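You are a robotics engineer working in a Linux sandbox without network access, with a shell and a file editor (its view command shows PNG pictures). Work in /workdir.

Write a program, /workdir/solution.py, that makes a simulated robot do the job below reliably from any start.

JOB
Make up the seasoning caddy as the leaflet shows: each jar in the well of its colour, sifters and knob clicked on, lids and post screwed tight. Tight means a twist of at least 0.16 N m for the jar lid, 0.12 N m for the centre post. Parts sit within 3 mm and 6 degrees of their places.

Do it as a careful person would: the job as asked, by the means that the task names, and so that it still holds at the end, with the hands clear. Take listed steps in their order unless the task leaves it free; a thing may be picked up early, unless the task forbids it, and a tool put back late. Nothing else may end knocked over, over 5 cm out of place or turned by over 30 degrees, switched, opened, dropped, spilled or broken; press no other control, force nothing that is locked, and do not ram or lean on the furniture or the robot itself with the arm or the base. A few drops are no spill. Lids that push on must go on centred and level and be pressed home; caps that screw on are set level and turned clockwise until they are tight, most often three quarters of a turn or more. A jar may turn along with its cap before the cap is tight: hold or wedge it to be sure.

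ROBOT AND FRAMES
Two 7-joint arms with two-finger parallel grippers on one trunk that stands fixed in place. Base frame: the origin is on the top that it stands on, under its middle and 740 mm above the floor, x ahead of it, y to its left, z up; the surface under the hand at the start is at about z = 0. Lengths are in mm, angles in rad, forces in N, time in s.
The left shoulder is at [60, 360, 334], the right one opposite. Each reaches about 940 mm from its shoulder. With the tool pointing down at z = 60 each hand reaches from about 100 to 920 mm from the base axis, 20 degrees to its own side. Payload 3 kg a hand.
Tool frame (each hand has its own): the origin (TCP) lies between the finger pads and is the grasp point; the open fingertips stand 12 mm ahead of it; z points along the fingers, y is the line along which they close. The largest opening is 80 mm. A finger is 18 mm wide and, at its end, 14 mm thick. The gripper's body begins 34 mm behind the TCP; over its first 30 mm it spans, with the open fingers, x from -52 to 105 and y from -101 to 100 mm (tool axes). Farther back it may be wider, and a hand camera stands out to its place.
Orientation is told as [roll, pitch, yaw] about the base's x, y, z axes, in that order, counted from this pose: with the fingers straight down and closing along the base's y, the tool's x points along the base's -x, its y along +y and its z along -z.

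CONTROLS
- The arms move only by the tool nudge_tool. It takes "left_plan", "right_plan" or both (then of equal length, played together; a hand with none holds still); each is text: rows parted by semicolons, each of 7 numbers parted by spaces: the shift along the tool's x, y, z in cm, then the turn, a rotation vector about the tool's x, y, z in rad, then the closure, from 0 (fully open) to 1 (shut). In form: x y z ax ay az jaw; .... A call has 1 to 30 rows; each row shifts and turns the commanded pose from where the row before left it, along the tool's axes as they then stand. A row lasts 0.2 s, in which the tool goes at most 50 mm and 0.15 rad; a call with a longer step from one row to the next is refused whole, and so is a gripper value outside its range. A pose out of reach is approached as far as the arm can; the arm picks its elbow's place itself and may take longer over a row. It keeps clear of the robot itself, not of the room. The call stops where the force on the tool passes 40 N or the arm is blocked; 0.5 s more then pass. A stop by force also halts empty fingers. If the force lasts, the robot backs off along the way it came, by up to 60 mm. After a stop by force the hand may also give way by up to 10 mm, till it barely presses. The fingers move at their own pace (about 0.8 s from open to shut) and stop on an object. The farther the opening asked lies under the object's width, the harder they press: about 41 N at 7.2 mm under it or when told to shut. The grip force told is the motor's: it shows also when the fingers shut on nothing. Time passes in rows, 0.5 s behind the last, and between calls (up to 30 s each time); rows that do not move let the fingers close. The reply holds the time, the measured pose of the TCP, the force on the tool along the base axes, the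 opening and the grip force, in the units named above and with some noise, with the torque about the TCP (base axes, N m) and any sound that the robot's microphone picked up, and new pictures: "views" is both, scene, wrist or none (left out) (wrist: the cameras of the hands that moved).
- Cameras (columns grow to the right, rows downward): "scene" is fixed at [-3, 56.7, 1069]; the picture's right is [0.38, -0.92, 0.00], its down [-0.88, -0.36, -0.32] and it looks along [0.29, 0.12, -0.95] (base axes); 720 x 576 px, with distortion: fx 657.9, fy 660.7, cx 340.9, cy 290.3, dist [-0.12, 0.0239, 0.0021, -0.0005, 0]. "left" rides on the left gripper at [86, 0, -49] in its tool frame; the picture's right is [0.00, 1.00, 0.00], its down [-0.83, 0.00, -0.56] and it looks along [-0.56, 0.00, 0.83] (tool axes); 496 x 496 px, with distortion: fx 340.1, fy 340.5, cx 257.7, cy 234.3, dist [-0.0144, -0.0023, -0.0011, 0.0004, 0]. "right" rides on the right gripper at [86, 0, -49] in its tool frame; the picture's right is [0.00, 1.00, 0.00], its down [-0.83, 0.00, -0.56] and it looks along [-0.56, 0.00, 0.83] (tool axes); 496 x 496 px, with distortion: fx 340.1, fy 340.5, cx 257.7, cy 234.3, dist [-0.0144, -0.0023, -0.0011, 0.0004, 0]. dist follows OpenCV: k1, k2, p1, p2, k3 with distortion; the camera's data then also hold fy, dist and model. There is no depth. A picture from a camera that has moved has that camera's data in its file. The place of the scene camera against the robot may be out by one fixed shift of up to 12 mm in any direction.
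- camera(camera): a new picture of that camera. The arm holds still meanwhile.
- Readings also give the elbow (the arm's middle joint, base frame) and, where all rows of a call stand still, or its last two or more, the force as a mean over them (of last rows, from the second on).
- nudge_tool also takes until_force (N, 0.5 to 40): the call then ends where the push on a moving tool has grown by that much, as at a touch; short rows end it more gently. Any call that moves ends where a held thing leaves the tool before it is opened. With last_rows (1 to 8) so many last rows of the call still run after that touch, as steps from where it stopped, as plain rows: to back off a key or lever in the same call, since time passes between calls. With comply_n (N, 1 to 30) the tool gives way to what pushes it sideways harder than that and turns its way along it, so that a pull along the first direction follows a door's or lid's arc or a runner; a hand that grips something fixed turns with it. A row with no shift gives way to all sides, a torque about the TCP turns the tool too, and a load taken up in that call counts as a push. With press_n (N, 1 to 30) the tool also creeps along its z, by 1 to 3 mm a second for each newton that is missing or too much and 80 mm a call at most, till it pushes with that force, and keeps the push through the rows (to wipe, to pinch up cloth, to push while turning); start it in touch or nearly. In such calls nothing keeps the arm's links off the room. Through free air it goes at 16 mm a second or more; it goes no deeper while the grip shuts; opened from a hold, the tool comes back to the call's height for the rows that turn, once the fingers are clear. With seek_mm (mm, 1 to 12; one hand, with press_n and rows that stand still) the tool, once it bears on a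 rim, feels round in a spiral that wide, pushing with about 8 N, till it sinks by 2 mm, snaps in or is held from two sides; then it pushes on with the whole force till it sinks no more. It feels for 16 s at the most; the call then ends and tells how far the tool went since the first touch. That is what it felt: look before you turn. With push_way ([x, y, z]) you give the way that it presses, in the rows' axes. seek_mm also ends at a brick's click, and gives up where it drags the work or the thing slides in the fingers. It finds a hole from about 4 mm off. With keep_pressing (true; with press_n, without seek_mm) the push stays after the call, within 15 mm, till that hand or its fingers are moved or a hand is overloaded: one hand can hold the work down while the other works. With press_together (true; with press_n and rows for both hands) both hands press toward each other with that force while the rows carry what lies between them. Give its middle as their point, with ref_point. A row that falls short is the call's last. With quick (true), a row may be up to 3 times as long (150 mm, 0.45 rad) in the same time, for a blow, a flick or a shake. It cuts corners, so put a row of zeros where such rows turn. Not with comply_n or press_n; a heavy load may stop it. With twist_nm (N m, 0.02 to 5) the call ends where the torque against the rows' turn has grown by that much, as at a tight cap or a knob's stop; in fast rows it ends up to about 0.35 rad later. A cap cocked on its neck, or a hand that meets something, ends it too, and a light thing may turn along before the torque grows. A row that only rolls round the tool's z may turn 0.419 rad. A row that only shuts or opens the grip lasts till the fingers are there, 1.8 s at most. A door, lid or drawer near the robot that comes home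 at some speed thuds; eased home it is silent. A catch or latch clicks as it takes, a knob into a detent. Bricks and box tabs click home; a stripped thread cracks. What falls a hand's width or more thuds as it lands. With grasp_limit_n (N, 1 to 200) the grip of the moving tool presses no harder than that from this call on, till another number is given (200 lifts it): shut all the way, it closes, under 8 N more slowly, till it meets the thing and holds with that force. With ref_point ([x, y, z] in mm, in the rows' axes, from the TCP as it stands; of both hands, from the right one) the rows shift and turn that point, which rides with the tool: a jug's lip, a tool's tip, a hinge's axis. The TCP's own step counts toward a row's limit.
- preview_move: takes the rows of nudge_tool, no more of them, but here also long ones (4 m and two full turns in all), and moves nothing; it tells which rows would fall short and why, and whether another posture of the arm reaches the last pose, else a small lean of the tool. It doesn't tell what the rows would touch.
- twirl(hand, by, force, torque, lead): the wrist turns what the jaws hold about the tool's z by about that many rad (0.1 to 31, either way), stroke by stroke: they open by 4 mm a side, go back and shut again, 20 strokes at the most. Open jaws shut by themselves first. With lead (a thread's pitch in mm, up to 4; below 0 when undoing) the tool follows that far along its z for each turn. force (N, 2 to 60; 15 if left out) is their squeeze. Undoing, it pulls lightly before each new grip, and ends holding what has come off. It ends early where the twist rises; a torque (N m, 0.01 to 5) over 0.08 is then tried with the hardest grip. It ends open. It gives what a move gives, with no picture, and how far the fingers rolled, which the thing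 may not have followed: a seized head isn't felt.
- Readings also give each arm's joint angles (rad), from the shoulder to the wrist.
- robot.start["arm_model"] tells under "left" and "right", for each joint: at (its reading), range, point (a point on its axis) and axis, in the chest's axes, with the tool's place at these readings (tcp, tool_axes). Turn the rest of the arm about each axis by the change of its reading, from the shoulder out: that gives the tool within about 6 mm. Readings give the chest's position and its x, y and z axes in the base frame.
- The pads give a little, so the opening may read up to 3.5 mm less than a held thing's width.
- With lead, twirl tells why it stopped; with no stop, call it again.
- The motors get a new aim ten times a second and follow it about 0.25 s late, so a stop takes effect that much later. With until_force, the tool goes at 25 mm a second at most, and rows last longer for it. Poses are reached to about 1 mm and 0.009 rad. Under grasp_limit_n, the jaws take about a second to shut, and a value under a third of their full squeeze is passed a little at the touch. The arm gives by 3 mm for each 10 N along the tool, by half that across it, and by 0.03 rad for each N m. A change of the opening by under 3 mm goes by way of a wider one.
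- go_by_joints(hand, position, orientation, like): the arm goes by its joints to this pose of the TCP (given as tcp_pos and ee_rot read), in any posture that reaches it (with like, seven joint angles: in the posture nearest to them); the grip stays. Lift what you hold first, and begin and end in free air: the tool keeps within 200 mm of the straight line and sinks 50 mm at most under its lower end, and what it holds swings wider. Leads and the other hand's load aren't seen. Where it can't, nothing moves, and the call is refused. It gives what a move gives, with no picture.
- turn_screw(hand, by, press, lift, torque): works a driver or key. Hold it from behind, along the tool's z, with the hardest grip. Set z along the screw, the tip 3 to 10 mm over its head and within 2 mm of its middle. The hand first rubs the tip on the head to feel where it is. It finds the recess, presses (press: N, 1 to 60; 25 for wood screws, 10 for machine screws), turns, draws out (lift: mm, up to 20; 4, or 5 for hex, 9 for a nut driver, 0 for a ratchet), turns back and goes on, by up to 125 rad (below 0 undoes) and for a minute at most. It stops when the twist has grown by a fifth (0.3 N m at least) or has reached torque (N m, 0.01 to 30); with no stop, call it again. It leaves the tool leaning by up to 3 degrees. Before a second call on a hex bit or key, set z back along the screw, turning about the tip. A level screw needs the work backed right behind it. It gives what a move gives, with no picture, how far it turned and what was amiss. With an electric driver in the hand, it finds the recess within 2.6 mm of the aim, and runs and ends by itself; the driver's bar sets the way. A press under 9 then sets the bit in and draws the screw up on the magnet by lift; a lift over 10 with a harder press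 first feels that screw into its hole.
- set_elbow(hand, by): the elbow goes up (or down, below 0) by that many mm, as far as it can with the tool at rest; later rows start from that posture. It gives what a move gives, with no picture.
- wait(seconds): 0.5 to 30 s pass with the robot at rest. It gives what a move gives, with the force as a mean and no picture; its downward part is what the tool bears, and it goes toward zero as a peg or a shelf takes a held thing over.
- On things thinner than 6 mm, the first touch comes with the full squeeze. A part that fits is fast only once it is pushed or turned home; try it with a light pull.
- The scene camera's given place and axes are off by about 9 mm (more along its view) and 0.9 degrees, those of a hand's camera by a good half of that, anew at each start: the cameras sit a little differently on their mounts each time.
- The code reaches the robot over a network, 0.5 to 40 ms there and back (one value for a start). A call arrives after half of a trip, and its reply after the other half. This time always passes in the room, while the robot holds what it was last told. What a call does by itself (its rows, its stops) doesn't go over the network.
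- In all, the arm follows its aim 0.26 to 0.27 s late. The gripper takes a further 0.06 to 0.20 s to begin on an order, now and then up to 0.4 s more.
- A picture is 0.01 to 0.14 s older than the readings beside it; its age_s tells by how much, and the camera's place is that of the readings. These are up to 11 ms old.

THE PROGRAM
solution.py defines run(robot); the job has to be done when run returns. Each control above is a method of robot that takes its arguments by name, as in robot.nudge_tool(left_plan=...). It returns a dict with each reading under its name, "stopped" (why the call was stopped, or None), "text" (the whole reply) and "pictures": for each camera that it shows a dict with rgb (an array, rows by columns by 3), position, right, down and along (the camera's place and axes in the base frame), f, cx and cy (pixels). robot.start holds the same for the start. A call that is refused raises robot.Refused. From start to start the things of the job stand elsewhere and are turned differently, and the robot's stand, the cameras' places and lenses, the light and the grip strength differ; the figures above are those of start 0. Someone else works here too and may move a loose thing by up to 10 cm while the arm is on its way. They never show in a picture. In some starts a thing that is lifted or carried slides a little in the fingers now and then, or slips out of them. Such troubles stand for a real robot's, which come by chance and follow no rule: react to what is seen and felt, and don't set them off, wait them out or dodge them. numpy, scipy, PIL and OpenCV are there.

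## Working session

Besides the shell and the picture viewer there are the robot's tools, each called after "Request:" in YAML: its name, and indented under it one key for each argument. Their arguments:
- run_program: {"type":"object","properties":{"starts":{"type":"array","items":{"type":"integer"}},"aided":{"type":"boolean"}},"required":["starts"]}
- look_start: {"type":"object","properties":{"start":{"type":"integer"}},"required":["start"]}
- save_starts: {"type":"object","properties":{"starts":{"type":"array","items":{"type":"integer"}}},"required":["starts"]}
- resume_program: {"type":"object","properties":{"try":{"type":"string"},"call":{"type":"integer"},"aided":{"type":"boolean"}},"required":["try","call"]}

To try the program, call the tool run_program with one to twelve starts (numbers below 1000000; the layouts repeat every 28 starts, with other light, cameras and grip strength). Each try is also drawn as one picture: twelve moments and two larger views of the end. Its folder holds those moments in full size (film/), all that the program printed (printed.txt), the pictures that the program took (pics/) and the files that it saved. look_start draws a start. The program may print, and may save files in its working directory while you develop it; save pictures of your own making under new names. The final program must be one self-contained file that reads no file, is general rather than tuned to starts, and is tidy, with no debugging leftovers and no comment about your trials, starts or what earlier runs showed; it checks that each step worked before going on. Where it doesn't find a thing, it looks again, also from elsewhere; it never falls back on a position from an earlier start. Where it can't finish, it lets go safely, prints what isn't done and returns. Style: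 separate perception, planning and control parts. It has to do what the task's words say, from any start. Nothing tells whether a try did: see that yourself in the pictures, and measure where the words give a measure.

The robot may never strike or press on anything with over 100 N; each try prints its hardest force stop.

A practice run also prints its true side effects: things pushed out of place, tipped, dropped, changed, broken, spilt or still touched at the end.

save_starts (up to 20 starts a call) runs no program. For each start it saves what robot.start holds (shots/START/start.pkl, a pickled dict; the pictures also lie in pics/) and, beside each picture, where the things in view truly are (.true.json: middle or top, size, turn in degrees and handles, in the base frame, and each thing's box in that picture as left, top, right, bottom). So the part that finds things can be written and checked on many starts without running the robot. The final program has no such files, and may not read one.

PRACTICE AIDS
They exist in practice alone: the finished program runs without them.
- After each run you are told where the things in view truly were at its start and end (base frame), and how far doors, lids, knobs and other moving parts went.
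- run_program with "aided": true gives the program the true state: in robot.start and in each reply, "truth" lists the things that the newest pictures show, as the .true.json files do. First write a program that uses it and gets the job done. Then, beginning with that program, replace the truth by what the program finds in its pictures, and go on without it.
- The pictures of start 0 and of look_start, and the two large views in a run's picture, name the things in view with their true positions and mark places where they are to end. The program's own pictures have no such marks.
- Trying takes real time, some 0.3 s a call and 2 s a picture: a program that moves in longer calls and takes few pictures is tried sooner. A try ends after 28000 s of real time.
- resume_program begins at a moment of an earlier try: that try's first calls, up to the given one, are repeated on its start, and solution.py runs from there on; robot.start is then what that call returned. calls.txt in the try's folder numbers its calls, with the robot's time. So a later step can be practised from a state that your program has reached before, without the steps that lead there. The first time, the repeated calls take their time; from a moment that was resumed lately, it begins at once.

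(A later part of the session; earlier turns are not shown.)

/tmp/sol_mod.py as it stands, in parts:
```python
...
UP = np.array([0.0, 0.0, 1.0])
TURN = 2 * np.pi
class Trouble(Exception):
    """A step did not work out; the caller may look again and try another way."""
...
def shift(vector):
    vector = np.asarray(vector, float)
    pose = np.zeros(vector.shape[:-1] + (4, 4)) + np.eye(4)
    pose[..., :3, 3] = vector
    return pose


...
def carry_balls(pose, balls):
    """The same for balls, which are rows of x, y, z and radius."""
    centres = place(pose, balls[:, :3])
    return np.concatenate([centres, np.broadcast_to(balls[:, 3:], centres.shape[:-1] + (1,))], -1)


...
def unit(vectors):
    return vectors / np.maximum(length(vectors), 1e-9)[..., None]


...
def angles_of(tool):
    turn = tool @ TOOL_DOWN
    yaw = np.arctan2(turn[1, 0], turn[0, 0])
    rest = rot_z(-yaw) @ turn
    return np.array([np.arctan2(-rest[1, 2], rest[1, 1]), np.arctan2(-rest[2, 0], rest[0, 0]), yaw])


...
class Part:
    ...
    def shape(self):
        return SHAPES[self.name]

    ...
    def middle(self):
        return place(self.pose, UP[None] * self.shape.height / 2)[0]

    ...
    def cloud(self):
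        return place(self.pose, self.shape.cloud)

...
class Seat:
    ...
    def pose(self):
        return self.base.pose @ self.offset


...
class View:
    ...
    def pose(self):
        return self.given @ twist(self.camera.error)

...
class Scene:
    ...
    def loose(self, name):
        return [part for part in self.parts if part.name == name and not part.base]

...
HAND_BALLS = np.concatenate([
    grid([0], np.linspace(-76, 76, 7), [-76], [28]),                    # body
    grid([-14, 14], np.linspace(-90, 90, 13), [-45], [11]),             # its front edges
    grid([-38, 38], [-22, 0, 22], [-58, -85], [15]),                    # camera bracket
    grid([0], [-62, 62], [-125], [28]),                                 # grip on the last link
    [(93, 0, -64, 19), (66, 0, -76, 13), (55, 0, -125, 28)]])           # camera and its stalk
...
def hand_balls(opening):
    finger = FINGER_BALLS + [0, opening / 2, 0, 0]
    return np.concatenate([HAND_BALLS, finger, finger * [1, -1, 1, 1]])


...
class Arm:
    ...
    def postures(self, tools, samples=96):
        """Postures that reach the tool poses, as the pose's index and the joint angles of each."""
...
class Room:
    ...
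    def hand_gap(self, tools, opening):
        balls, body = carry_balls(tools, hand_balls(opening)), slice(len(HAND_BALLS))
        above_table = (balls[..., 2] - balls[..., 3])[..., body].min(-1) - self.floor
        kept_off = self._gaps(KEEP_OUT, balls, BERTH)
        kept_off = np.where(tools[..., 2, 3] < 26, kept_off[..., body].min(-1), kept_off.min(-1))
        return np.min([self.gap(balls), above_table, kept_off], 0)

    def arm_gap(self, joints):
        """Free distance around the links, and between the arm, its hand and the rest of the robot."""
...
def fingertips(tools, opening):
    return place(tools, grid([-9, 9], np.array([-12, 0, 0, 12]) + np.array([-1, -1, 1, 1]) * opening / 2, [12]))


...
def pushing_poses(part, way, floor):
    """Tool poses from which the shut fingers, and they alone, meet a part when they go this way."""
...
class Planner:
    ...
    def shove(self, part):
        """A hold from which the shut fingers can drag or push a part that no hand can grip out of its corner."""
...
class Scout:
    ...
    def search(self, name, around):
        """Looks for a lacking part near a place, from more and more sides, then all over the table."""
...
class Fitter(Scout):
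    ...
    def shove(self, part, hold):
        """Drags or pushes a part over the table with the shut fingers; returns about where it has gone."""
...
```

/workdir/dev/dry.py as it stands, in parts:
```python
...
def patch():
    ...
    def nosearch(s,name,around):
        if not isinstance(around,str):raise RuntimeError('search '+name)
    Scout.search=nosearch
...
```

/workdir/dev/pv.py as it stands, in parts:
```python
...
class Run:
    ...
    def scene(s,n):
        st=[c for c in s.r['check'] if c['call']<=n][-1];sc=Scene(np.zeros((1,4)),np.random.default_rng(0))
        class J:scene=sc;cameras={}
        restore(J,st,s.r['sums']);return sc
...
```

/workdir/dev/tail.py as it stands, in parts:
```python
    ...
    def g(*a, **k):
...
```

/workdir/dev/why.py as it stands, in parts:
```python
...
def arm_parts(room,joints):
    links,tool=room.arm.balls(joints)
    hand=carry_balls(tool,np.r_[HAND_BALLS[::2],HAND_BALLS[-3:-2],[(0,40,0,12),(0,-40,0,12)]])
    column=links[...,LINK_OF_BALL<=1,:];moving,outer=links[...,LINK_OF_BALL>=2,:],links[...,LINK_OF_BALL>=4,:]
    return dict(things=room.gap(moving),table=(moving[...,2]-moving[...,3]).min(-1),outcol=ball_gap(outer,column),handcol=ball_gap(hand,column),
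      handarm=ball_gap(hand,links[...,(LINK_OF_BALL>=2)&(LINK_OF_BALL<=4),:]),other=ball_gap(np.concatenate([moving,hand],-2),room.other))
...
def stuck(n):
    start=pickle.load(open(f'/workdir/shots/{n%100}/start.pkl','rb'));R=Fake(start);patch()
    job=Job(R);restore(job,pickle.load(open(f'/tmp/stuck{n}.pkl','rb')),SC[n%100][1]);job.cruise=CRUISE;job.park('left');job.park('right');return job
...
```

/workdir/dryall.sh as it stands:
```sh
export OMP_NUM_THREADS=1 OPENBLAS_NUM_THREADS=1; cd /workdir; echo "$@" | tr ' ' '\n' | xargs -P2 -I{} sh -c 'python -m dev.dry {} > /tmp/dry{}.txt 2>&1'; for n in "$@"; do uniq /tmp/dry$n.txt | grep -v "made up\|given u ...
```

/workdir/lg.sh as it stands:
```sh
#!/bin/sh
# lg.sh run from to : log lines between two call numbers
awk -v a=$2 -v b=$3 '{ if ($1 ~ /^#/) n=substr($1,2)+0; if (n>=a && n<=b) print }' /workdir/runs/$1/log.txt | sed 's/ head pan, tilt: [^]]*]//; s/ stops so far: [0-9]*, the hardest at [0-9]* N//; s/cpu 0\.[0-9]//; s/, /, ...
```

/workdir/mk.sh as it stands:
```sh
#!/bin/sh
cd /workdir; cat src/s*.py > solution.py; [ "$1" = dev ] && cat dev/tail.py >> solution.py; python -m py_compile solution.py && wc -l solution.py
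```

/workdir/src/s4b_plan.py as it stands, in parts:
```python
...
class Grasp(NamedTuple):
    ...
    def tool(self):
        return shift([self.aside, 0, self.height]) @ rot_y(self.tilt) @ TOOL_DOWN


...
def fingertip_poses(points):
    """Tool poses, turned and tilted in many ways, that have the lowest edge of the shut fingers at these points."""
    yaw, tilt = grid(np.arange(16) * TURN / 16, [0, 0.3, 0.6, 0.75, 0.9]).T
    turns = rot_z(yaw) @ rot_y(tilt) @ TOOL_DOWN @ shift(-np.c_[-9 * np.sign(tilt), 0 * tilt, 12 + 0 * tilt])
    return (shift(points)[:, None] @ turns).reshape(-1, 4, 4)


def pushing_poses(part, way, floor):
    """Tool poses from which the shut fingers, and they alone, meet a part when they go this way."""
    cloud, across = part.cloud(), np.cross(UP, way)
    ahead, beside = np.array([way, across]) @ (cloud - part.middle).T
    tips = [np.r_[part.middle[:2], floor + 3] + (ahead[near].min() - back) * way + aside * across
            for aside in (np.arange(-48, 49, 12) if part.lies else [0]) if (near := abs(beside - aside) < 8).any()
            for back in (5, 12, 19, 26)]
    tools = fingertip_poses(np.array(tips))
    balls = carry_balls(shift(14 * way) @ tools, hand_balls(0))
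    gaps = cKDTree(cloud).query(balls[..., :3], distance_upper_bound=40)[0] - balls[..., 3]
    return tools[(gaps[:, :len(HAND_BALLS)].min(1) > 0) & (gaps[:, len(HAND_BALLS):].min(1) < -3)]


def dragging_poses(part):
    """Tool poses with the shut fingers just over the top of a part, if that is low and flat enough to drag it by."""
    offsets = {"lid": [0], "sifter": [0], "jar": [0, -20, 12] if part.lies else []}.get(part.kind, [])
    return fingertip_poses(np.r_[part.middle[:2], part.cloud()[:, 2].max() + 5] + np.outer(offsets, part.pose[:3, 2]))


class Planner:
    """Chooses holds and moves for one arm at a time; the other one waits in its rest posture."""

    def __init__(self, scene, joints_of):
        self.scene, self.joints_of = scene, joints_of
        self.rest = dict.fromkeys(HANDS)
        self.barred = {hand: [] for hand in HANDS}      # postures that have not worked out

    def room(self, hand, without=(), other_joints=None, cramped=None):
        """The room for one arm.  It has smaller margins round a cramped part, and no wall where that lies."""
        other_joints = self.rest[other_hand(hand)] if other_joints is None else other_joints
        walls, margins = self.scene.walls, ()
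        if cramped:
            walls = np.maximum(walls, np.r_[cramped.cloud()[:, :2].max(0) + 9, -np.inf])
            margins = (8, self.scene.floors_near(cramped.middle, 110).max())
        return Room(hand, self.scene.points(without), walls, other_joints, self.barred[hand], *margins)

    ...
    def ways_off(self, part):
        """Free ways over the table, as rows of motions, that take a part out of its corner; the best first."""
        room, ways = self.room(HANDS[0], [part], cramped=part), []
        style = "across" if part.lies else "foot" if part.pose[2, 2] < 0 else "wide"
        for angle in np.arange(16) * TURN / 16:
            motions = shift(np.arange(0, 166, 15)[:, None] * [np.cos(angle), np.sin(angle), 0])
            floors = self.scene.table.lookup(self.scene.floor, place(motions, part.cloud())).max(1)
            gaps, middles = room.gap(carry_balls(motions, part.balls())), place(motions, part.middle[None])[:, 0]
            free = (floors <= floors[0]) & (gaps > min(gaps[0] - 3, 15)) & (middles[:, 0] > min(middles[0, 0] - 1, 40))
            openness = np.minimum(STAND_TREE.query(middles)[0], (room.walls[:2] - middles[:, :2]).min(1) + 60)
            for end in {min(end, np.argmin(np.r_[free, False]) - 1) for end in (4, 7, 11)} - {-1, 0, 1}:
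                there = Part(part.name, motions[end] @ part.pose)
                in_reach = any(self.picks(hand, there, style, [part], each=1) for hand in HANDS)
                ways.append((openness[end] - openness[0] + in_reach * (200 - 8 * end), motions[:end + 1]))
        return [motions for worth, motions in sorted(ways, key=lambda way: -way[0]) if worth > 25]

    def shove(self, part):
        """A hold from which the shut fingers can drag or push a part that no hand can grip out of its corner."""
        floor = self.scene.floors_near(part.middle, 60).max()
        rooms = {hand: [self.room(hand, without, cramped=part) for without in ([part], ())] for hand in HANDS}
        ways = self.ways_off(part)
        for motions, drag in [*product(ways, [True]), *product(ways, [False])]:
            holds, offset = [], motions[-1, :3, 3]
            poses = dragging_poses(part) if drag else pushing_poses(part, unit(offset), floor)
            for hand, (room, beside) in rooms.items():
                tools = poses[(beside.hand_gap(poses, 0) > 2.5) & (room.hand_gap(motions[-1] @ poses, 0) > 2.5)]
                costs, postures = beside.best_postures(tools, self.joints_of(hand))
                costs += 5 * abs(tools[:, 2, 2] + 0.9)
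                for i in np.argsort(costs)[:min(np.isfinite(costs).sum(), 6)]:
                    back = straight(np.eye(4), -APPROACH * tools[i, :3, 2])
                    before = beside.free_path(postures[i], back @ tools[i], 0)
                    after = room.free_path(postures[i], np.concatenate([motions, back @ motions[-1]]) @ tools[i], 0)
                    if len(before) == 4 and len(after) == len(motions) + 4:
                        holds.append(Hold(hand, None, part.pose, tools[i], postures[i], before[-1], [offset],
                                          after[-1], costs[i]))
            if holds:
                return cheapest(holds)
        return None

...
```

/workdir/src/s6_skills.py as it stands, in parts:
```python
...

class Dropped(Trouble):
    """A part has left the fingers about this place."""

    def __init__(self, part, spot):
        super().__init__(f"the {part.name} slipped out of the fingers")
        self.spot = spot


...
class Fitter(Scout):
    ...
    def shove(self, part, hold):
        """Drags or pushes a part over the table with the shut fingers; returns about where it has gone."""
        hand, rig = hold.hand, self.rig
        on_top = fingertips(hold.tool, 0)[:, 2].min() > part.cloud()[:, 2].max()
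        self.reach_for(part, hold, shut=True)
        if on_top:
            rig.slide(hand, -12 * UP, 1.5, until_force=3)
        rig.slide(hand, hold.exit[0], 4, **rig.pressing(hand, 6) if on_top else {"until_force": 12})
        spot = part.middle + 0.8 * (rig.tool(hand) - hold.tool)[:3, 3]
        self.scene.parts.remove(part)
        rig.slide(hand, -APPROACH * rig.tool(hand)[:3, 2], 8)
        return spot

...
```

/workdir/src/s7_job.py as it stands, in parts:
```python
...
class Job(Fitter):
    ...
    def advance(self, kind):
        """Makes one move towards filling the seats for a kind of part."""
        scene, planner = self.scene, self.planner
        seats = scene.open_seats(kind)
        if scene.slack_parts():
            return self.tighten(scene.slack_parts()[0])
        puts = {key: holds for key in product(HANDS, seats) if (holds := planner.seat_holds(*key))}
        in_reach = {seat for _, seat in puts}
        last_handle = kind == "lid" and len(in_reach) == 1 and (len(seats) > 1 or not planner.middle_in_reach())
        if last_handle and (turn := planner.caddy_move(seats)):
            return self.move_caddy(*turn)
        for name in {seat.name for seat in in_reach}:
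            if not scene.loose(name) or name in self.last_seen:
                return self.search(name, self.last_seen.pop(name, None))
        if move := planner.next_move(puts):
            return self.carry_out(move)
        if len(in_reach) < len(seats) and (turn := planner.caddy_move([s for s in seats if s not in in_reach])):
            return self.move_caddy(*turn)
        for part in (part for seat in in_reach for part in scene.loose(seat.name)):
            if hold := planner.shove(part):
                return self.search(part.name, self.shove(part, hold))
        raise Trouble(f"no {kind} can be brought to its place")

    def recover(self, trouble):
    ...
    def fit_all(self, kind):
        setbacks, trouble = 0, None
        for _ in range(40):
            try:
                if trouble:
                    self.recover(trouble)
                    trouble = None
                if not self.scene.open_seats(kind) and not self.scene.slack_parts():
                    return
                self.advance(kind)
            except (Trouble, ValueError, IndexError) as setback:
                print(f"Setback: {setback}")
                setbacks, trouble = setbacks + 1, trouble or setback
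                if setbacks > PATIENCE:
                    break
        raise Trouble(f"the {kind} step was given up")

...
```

```bash
cd /workdir; export OMP_NUM_THREADS=1 OPENBLAS_NUM_THREADS=1; cat > dev/e1.py <<'E'
from dev.ed import sub
sub('s4b_plan','[0, 0.3, 0.6, 0.75, 0.9]','[0, 0.3, 0.6, 0.8, 1.0]')
sub('s4b_plan','''    tips = [np.r_[part.middle[:2], floor + 3] + (ahead''','''    tips = [np.r_[part.middle[:2], floor + min(part.shape.height / 3, 8)] + (ahead''')
sub('s4b_plan','''    tips = [np.r_[part.middle[:2], floor + min(part.shape.height / 3, 8)] + (ahead[near].min() - back) * way + aside * across
''','''    level = np.r_[part.middle[:2], floor + min(part.shape.height / 3, 8)]
    tips = [level + (ahead[near].min() - back) * way + aside * across
''')
sub('s4b_plan','np.arange(-48, 49, 12) if','np.arange(-48, 49, 8) if')
sub('s4b_plan','(5, 12, 19, 26)','(8, 16, 24)')
E
python -m dev.e1; python -m dev.c6 | tail -9
```

```text
[152. -63.] 1692 4.0 3 3 0 []
[-152.  -63.] 1553 3.8 1 1 0 []
[ -0. -60.] 2126 -10.2 0 0 0 []
[-23. -55.] 1941 -9.7 0 0 0 []
[ 23. -55.] 2007 -10.6 0 0 0 []
[-42. -42.] 1840 -2.4 0 0 0 []
[ 42. -42.] 1945 -6.2 0 0 0 []
[ 97. -40.] 1692 4.0 3 3 0 []
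[-97. -40.] 1553 3.8 1 1 0 []
```

```bash
cd /workdir; export OMP_NUM_THREADS=1 OPENBLAS_NUM_THREADS=1; cat > dev/c7.py <<'E'
from dev.re import *
from dev.why import arm_parts
job=at('029_start27',621);S=job.scene;pl=job.planner;part=p=S.loose('post')[0]
room,beside=[pl.room('left',w,cramped=p) for w in ([p],())]
for way in ((152,-63,0),(-152,-63,0),(-100,-20,0),(100,-20,0)):
    poses=pushing_poses(p,unit(np.array(way,float)),0);a=beside.hand_gap(poses,0)
    for i in np.argsort(-a)[:5]:
        t=poses[i];b=carry_balls(t,hand_balls(0));w=room.walls[1]-b[:,1]-b[:,3]-10;tb=(b[:,2]-b[:,3])[:len(HAND_BALLS)].min()
        idx,q=room.arm.postures(t[None]);g=room.arm_gap(q) if len(q) else None
        print(way,'gap',a[i].round(1),'wall',w.min().round(1),hand_balls(0)[w.argmin()],'table',tb.round(1),'tip',fingertips(t,0).mean(0).round(),np.degrees(angles_of(t)).round(),len(q),len(q) and (g.max().round(),{k:int(v) for k,v in arm_parts(room,q[g.argmax()]).items()}))
E
python -m dev.c7
```

```text
(152, -63, 0) gap 4.0 wall 4.0 [ 14. -90. -45.  11.] table 6.4 tip [184. 823.  16.] [   0.   57. -113.] 0 0
(152, -63, 0) gap 3.5 wall 12.8 [ 14. -90. -45.  11.] table 6.4 tip [185. 814.  16.] [   0.   57. -113.] 0 0
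(152, -63, 0) gap 3.4 wall 3.4 [ 93.   0. -64.  19.] table 6.4 tip [175. 827.  16.] [  0.  57. -90.] 0 0
(152, -63, 0) gap 1.9 wall 15.2 [ 93.   0. -64.  19.] table 6.4 tip [183. 815.  16.] [  0.  57. -90.] 0 0
(152, -63, 0) gap 1.0 wall 9.7 [ 14.  90. -45.  11.] table 6.4 tip [174. 817.  16.] [ -0.  57. -67.] 0 0
(-152, -63, 0) gap 3.8 wall 6.5 [ 93.   0. -64.  19.] table 6.4 tip [355. 823.  16.] [  0.  57. -90.] 0 0
(-152, -63, 0) gap 1.4 wall 4.1 [ 14. -90. -45.  11.] table 6.4 tip [357. 823.  16.] [   0.   57. -113.] 0 0
(-152, -63, 0) gap -0.9 wall -0.9 [ 93.   0. -64.  19.] table 6.4 tip [352. 831.  16.] [  0.  57. -90.] 0 0
(-152, -63, 0) gap -1.7 wall 7.2 [ 14.  90. -45.  11.] table 6.4 tip [346. 820.  16.] [ -0.  57. -67.] 10 (np.float64(28.0), {'things': 45, 'table': 48, 'outcol': 172, 'handcol': 358, 'handarm': 68, 'other': 446})
(-152, -63, 0) gap -2.6 wall -0.3 [ 14. -90. -45.  11.] table 6.4 tip [347. 827.  16.] [   0.   57. -113.] 0 0
(-100, -20, 0) gap 4.0 wall 4.5 [ 14.  90. -45.  11.] table 6.4 tip [352. 823.  16.] [ -0.  57. -67.] 11 (np.float64(28.0), {'things': 45, 'table': 48, 'outcol': 173, 'handcol': 363, 'handarm': 67, 'other': 439})
(-100, -20, 0) gap 3.4 wall 12.5 [ 14. -90. -45.  11.] table 6.4 tip [356. 815.  16.] [   0.   57. -113.] 0 0
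(-100, -20, 0) gap 1.0 wall 2.9 [ 14. -90. -45.  11.] table 6.4 tip [364. 824.  16.] [   0.   57. -113.] 0 0
(-100, -20, 0) gap 0.6 wall 4.5 [ 14. -90. -45.  11.] table 6.4 tip [356. 823.  16.] [   0.   57. -113.] 0 0
(-100, -20, 0) gap -0.9 wall -0.9 [ 93.   0. -64.  19.] table 6.4 tip [352. 831.  16.] [  0.  57. -90.] 0 0
(100, -20, 0) gap 6.4 wall 13.3 [ 93.   0. -64.  19.] table 6.4 tip [175. 817.  16.] [  0.  57. -90.] 0 0
(100, -20, 0) gap 5.2 wall 5.2 [ 93.   0. -64.  19.] table 6.4 tip [175. 825.  16.] [  0.  57. -90.] 0 0
(100, -20, 0) gap 3.6 wall 23.1 [ 93.   0. -64.  19.] table 6.4 tip [183. 807.  16.] [  0.  57. -90.] 0 0
(100, -20, 0) gap 3.4 wall 4.3 [ 14. -90. -45.  11.] table 6.4 tip [185. 823.  16.] [   0.   57. -113.] 0 0
(100, -20, 0) gap 3.4 wall 12.4 [ 14. -90. -45.  11.] table 6.4 tip [185. 815.  16.] [   0.   57. -113.] 0 0
```

```bash
cd /workdir; export OMP_NUM_THREADS=1 OPENBLAS_NUM_THREADS=1; cat > dev/e1.py <<'E'
from dev.ed import sub
sub('s4b_plan','''        for angle in np.arange(16) * TURN / 16:
            motions = shift(np.arange(0, 166''','''        for angle in np.arange(0, TURN, TURN / (32 if part.kind == "post" else 16)):
            motions = shift(np.arange(0, 166''')
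sub('s4b_plan','if worth > 25]','if worth > 15]')
sub('s6_skills','''class Dropped(Trouble):''','''class Stuck(Missing):
    """No hand can get at a part where it is believed to be."""

    def __str__(self):
        return f"the {self.part.name} cannot be brought to its place"


class Dropped(Trouble):''')
sub('s7_job','''        for part in (part for seat in in_reach for part in scene.loose(seat.name)):
            if hold := planner.shove(part):
                return self.search(part.name, self.shove(part, hold))
        raise Trouble(f"no {kind} can be brought to its place")
''','''        stuck = [part for part in scene.parts if not part.base and part.name in {seat.name for seat in in_reach}]
        for part in stuck:
            if hold := planner.shove(part):
                return self.search(part.name, self.shove(part, hold))
        raise Stuck(stuck[self.rng.integers(len(stuck))]) if stuck else Trouble(f"no place for a {kind} is in reach")
''')
sub('s7_job','setbacks, trouble = setbacks + 1, trouble or setback','setbacks, trouble = setbacks + (4 if isinstance(setback, Stuck) else 1), trouble or setback')
E
python -m dev.e1; awk 'length>120{print FILENAME": "FNR}' src/*.py;  echo "resume=('029_start27',621)" > dev/cfg.py; ./mk.sh dev; tail -6 runs/029_start27/calls.txt; wc -l runs/029_start27/calls.txt
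```

```text
2805 solution.py
619 1314.1 s go_by_joints
620 1314.1 s camera
621 1345.8 s go_by_joints
622 1347.8 s go_by_joints
623 1349.9 s go_by_joints
624 1351.3 s go_by_joints
624 runs/029_start27/calls.txt
```

Request:
resume_program:
  try: "029_start27"
  call: 620
  aided: true

```text
start 27: the program ran to its end; ended at 1586 s after 41 calls; force stops 0; side effects: none; picture: runs/030_start27/film.png
truly, at the start (base frame, mm): caddy base middle [338.0, 204.0, 20.0], turned -89.0 degrees; paprika jar middle [259.0, 528.0, 56.0], turned 137.0 degrees; turmeric jar middle [255.0, 390.0, 56.0], turned 179.0 degrees; oregano jar middle [463.0, 488.0, 22.0], turned -9.0 degrees; garlic jar middle [143.0, 630.0, 22.0], turned -67.0 degrees; pepper jar middle [259.0, 748.0, 48.0], turned -124.0 degrees; sifter middle [372.0, -192.0, 13.0], turned 160.0 degrees; jar lid middle [120.0, 161.0, 11.0], turned 160.0 degrees; sifter middle [140.0, 20.0, 5.0], turned -18.0 degrees; jar lid middle [323.0, -285.0, 11.0], turned -63.0 degrees; sifter middle [205.0, -138.0, 13.0], turned -24.0 degrees; jar lid middle [546.0, -48.0, 11.0], turned -77.0 degrees; sifter middle [220.0, -42.0, 13.0], turned -118.0 degrees; jar lid middle [276.0, -206.0, 19.0], turned -155.0 degrees; sifter middle [334.0, 12.0, 13.0], turned 39.0 degrees; jar lid middle [201.0, -297.0, 11.0], turned -91.0 degrees
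truly, at the end (base frame, mm): caddy base middle [337.0, 204.0, 20.0], turned -90.0 degrees; oregano jar middle [395.0, 162.0, 58.0], turned -39.0 degrees; garlic jar middle [396.0, 247.0, 58.0], turned -145.0 degrees; jar lid middle [396.0, 247.0, 100.0], turned 64.0 degrees; jar lid middle [395.0, 162.0, 100.0], turned 96.0 degrees; centre post middle [226.0, 833.0, 14.0], turned -93.0 degrees; carrying knob middle [361.0, 596.0, 23.0], turned -124.0 degrees
Setback: the post cannot be brought to its place
Setback: the post cannot be brought to its place
Setback: the post cannot be brought to its place
Setback: the post cannot be brought to its place
Stopped: the post step was given up
Not fitted: 1 x post, 1 x knob
t 1586.4 calls 662 cpu 429
```

```bash
cd /workdir; : > dev/cfg.py; ./lg.sh 030_start27 621 670 170 | sed 's/T=\[[^]]*\]//' | uniq | head -32; python - <<'E'
import cv2,glob,numpy as np
f=sorted(glob.glob('/workdir/runs/030_start27/pics/*.png'));print(len(f));f=f[-13:][:4]
cv2.imwrite('/tmp/a.jpg',np.hstack([cv2.resize(cv2.imread(x),(400,400)) for x in f]));print(f)
E
```

```text
  #622 1344.9 nudge1 l  p=[378.3,738.9,94.9] e=[0,1.2,-0.79] F=[-0.5,-0.5,0.2]  op=0.2 cpu 57.9
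  #623 1346.7 go_by l  p=[373.5,770.3,51.5] e=[0,1.0,-1.18] F=[0.4,-0.5,-0.1]  op=0.2 
  #624 camera left 
CONFIRM post True grades [0.71] moved [ 1.5 -0.1  3.4] at [270.5 817.4  17.2] err [ 0.5 -0.6  3.2] tilt 92:93
  #625 1350.4 nudge15 l {'until_force': 5} p=[356.7,814.1,25.6] e=[0,1.0,-1.18] F=[-0.1,0.3,-0.7]  op=0.2 
  #626 1351.2 go_by l  p=[357.4,812.9,25.7] e=[0,1.0,-1.18] F=[1.0,0.2,-0.1]  op=0.2 
  #627 1357.8 nudge30 l {'until_force': 12} p=[240.6,788.9,26.1] e=[0,1.0,-1.18] F=[-0.6,0.5,0.1]  op=0.2 
  #628 1360.7 nudge12 l {'until_force': 12} p=[193.8,779.4,25.6] e=[0,1.0,-1.18] F=[0.5,-0.6,-0.6]  op=0.2 
  #629 1362.7 nudge7 l  p=[212.4,736.1,56.4] e=[0,1.0,-1.18] F=[-0.1,0.9,-0.1]  op=0.2 
  #630 1364.7 go_by l  p=[226.1,703.9,95.0] e=[0.01,1.2,-0.78] F=[-0.9,-0.2,-0.2]  op=0.2 
  #631 camera left 
  #632 1397.7 go_by l  p=[169.0,740.3,150.5] e=[0,0.6,-1.05] F=[0.2,0.1,-0.6]  op=0.2 cpu 63.5
  #633 camera left 
FIND post [[255.0,824.0,13.0]]
ADVANCE post at call 633
  #634 1430.0 go_by l  p=[305.9,743.8,154.2] e=[-0.09,0.56,-1.17] F=[-0.8,-0.3,-0.1]  op=0.2 cpu 58.3
  #635 1432.1 go_by l  p=[359.3,777.6,226.6] e=[0,1.0,-1.17] F=[0.1,-0.7,-0.3]  op=0.2 
  #636 1433.7 go_by l  p=[359.6,777.3,50.9] e=[0,1.0,-1.18] F=[-0.2,0.8,-0.1]  op=0.2 
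  #637 camera left 
CONFIRM post True grades [0.7,0.69,0.49] moved [ 0.  -0.   0.1] at [254.6 824.4  13.2] err [-0.4  0.4 -0.8] tilt 92:93
  #638 1437.5 nudge15 l {'until_force': 5} p=[341.2,820.3,25.1] e=[0.02,0.99,-1.16] F=[-0.1,0,-0.9]  op=0.2 
  #639 1438.3 go_by l  p=[341.1,820.4,23.6] e=[0.02,0.99,-1.16] F=[-0.6,0.6,0.2]  op=0.2 
  #640 1444.2 nudge27 l {'until_force': 12} p=[240.2,800.1,21.7] e=[0.02,0.99,-1.16] F=[-0.1,0.6,0]  op=0.2 
  #641 1446.2 nudge7 l  p=[255.6,755.6,52.3] e=[0.02,0.99,-1.16] F=[-0.3,-0.5,0.1]  op=0.2 
  #642 1447.7 go_by l  p=[233.9,702.7,95.2] e=[0.01,1.2,-1.04] F=[0.8,-0.3,0]  op=0.2 
  #643 camera left 
  #644 1449.2 go_by l  p=[239.4,742.0,128.0] e=[0,0.9,-0.79] F=[-0.9,0,1.1]  op=0.2 
  #645 camera left 
FIND post [[225.0,833.0,13.0]]
ADVANCE post at call 645
RECOVER the post cannot be brought to its place
ADVANCE post at call 645
13
['/workdir/runs/030_start27/pics/675_left.png', '/workdir/runs/030_start27/pics/679_left.png', '/workdir/runs/030_start27/pics/686_left.png', '/workdir/runs/030_start27/pics/688_left.png']
```

```bash
cd /workdir; export OMP_NUM_THREADS=1 OPENBLAS_NUM_THREADS=1; cat > dev/e1.py <<'E'
from dev.ed import sub
sub('s4b_plan','np.arange(0, TURN, TURN / (32 if part.kind == "post" else 16))','np.arange(16) * TURN / 16')
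sub('s4b_plan','if worth > 15]','if worth > 25]')
sub('s4b_plan','walls = np.maximum(walls, np.r_[cramped.cloud()[:, :2].max(0) + 9, -np.inf])','walls = np.r_[np.maximum(walls[:2], cramped.cloud()[:, :2].max(0)) + 9, walls[2]]')
sub('s4b_plan','np.arange(-48, 49, 8) if part.lies else [0]','[-24, 0, 24] if part.lies and part.shape.square else [0]')
s=open('src/s4b_plan.py').read()
a=s.index('def dragging_poses');b=s.index('class Planner:')
s=s[:a]+'''def dragging_poses(part, way):
    """Tool poses from which the shut fingers, let down on a low part, take it along this way.

    They bear on a flat top, or reach over the crest of a lying post.
    """
    axis, above = part.pose[:3, 2], np.r_[part.middle[:2], part.cloud()[:, 2].max() + 5]
    if part.kind == "post" and part.lies and abs(axis @ way) < 0.5:
        tools = fingertip_poses(above - 6 * (way + UP) + np.outer([0, -20, 20], axis))
        return tools[(tools[:, :3, 2] @ way < -0.5) & (abs(tools[:, :3, 1] @ axis) > 0.88)]
    offsets = {"lid": [0], "sifter": [0], "jar": [0, -20, 12] if part.lies else []}.get(part.kind, [])
    return fingertip_poses(above + np.outer(offsets, axis))


'''+s[b:]
open('src/s4b_plan.py','w').write(s)
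sub('s4b_plan','dragging_poses(part) if drag','dragging_poses(part, unit(offset)) if drag')
sub('s6_skills','fingertips(hold.tool, 0)[:, 2].min() > part.cloud()[:, 2].max()','fingertips(hold.tool, 0)[:, 2].min() > part.middle[2] + 5')
E
python -m dev.e1; awk 'length>120{print FILENAME": "FNR}' src/*.py; cat > dev/c6.py <<'E'
from dev.re import *
from dev.why import stuck
for f,c,name in (('029_start27',621,'post'),('030_start27',633,'post'),('030_start27',645,'post')):
    job=at(f,c) if c else stuck(f);S=job.scene;p=S.loose(name)[0];t=time.process_time()
    h=job.planner.shove(p);print(f,p.middle,h and (h.hand,h.exit,fingertips(h.tool,0).mean(0)-p.middle,h.tool[:3,2].round(2),h.cost),time.process_time()-t)
E
python -m dev.c6
```

```text
src/s4b_plan.py: 140
029_start27 [269.03 817.49  13.87] None 6.319609769
030_start27 [254.56 824.42  13.13] None 5.382950298000001Traceback (most recent call last):
  File "<frozen runpy>", line 203, in _run_module_as_main
  File "<frozen runpy>", line 88, in _run_code
  File "/workdir/dev/c6.py", line 4, in <module>
    job=at(f,c) if c else stuck(f);S=job.scene;p=S.loose(name)[0];t=time.process_time()
                                                 ~~~~~~~~~~~~~^^^
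IndexError: list index out of range
```

```bash
cd /workdir; export OMP_NUM_THREADS=1 OPENBLAS_NUM_THREADS=1; cat > dev/c7.py <<'E'
from dev.re import *
from dev.why import arm_parts
job=at('029_start27',621);S=job.scene;pl=job.planner;part=p=S.loose('post')[0]
room,beside=[pl.room('left',w,cramped=p) for w in ([p],())]
for way in ((0,-1,0),(-.4,-1,0)):
    poses=dragging_poses(p,unit(np.array(way,float)));a=beside.hand_gap(poses,0);a2=room.hand_gap(poses,0);print(len(poses))
    for i in np.argsort(-a2)[:9]:
        t=poses[i];b=carry_balls(t,hand_balls(0));w=room.walls[1]-b[:,1]-b[:,3]-10;tb=(b[:,2]-b[:,3])[:len(HAND_BALLS)].min()
        idx,q=room.arm.postures(t[None]);g=room.arm_gap(q) if len(q) else None
        print('gap',a[i].round(1),a2[i].round(1),'wall',w.min().round(1),'table',tb.round(1),'tip',fingertips(t,0).mean(0).round(),np.degrees(angles_of(t)).round(),len(q),len(q) and g.max().round())
E
python -m dev.c7
```

```text
27
gap 5.9 5.9 wall 5.9 table 30.1 tip [289. 828.  39.] [  0.  57. -90.] 0 0
gap 5.4 5.4 wall 5.4 table 30.9 tip [269. 828.  40.] [  0.  57. -90.] 0 0
gap 4.8 4.8 wall 4.8 table 31.6 tip [249. 829.  41.] [  0.  57. -90.] 0 0
gap 3.4 3.4 wall 3.4 table 30.1 tip [291. 827.  39.] [   0.   57. -113.] 0 0
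gap 3.4 3.4 wall 3.4 table 30.1 tip [287. 827.  39.] [ -0.  57. -67.] 0 0
gap 2.9 2.9 wall 2.9 table 30.9 tip [267. 828.  40.] [ -0.  57. -67.] 0 0
gap 2.9 2.9 wall 2.9 table 30.9 tip [271. 828.  40.] [   0.   57. -113.] 0 0
gap 2.4 2.4 wall 2.4 table 31.6 tip [251. 829.  41.] [   0.   57. -113.] 0 0
gap 2.4 2.4 wall 2.4 table 31.6 tip [247. 829.  41.] [ -0.  57. -67.] 0 0
24
gap 6.3 6.3 wall 6.3 table 30.1 tip [291. 827.  39.] [  0.  57. -90.] 0 0
gap 5.8 5.8 wall 5.8 table 30.9 tip [271. 828.  40.] [  0.  57. -90.] 0 0
gap 5.3 5.3 wall 5.3 table 31.6 tip [251. 828.  41.] [  0.  57. -90.] 0 0
gap 3.9 3.9 wall 3.9 table 30.1 tip [293. 827.  39.] [   0.   57. -113.] 0 0
gap 3.9 3.9 wall 3.9 table 30.1 tip [289. 827.  39.] [ -0.  57. -67.] 0 0
gap 3.3 3.3 wall 3.3 table 30.9 tip [269. 828.  40.] [ -0.  57. -67.] 0 0
gap 3.3 3.3 wall 3.3 table 30.9 tip [273. 828.  40.] [   0.   57. -113.] 0 0
gap 2.8 2.8 wall 2.8 table 31.6 tip [253. 828.  41.] [   0.   57. -113.] 0 0
gap 2.8 2.8 wall 2.8 table 31.6 tip [249. 828.  41.] [ -0.  57. -67.] 0 0
```

```bash
cd /workdir; export OMP_NUM_THREADS=1 OPENBLAS_NUM_THREADS=1; cat > dev/e1.py <<'E'
from dev.ed import sub
sub('s4b_plan','''    tips = [level + (ahead[near].min() - back) * way + aside * across
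            for aside in ([-24, 0, 24] if part.lies and part.shape.square else [0]) if (near := abs(beside - aside) < 8).any()
            for back in (8, 16, 24)]
''','''    asides = [-16, 0, 16] if part.lies and part.shape.square else [0]
    tips = [level + (ahead[abs(beside - aside) < 8].min() - back) * way + aside * across
            for aside, back in product(asides, (8, 16, 24))]
''')
E
python -m dev.e1; awk 'length>120{print FILENAME": "FNR}' src/*.py; sed -i "s/if not isinstance(around,str):raise RuntimeError('search '+name)/if not isinstance(around,str):raise Unsafe('search '+name)/" dev/dry.py; time sh dryall.sh 11 16 24 10 | cut -c1-420
```

```text
== 11 red:l26>26(table)[8] SHOVE yellow jar l46 [165.   0.   0.] yellow:l17>17(table)[4] yellow:r44>46(table)[8] sifter:r23>23(table)[4] sifter:r9>11(table)[3] lid:r2>11(table)[4] lid:r46>46(table)[9] lid:l23>23(table)[7] post:l57>57(table)[11] | sim 943 calls 459 cpu 177 tops [221. 254. 291. 390.]
== 16 CADDY l 32mm 63deg CADDY l 16mm 57deg CADDY r 0mm 74deg SHOVE lid r46 [75.  0.  0.] knob:l34>34(table)[5] | sim 849 calls 407 cpu 197 tops [209. 267. 297. 367.]
== 24 yellow:l27>34(table)[6] SHOVE red jar l46 [  0. 165.   0.] red:l44>46(table)[7] sifter:l7>11(table)[3] lid:l23>23(table)[4] lid:l23>23(table)[5] | sim 864 calls 425 cpu 167 tops [216. 249. 302. 436.]
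== 10 green:l44>46(table)[7] CADDY l 96mm 74deg SHOVE red jar l17 [-23.  55.   0.] red:l27>69(table)[23] CADDY l 8mm 69deg lid:r11>11(table)[4] sifter*:l52>52(table)[14] CADDY r 0mm 74deg | sim 936 calls 453 cpu 208 tops [216. 237. 261. 335.]
real	7m0.372s
user	12m34.112s
sys	0m5.744s
```

```bash
cd /workdir; cat dev/cfg.py; ./mk.sh dev
```

```text
2812 solution.py
```

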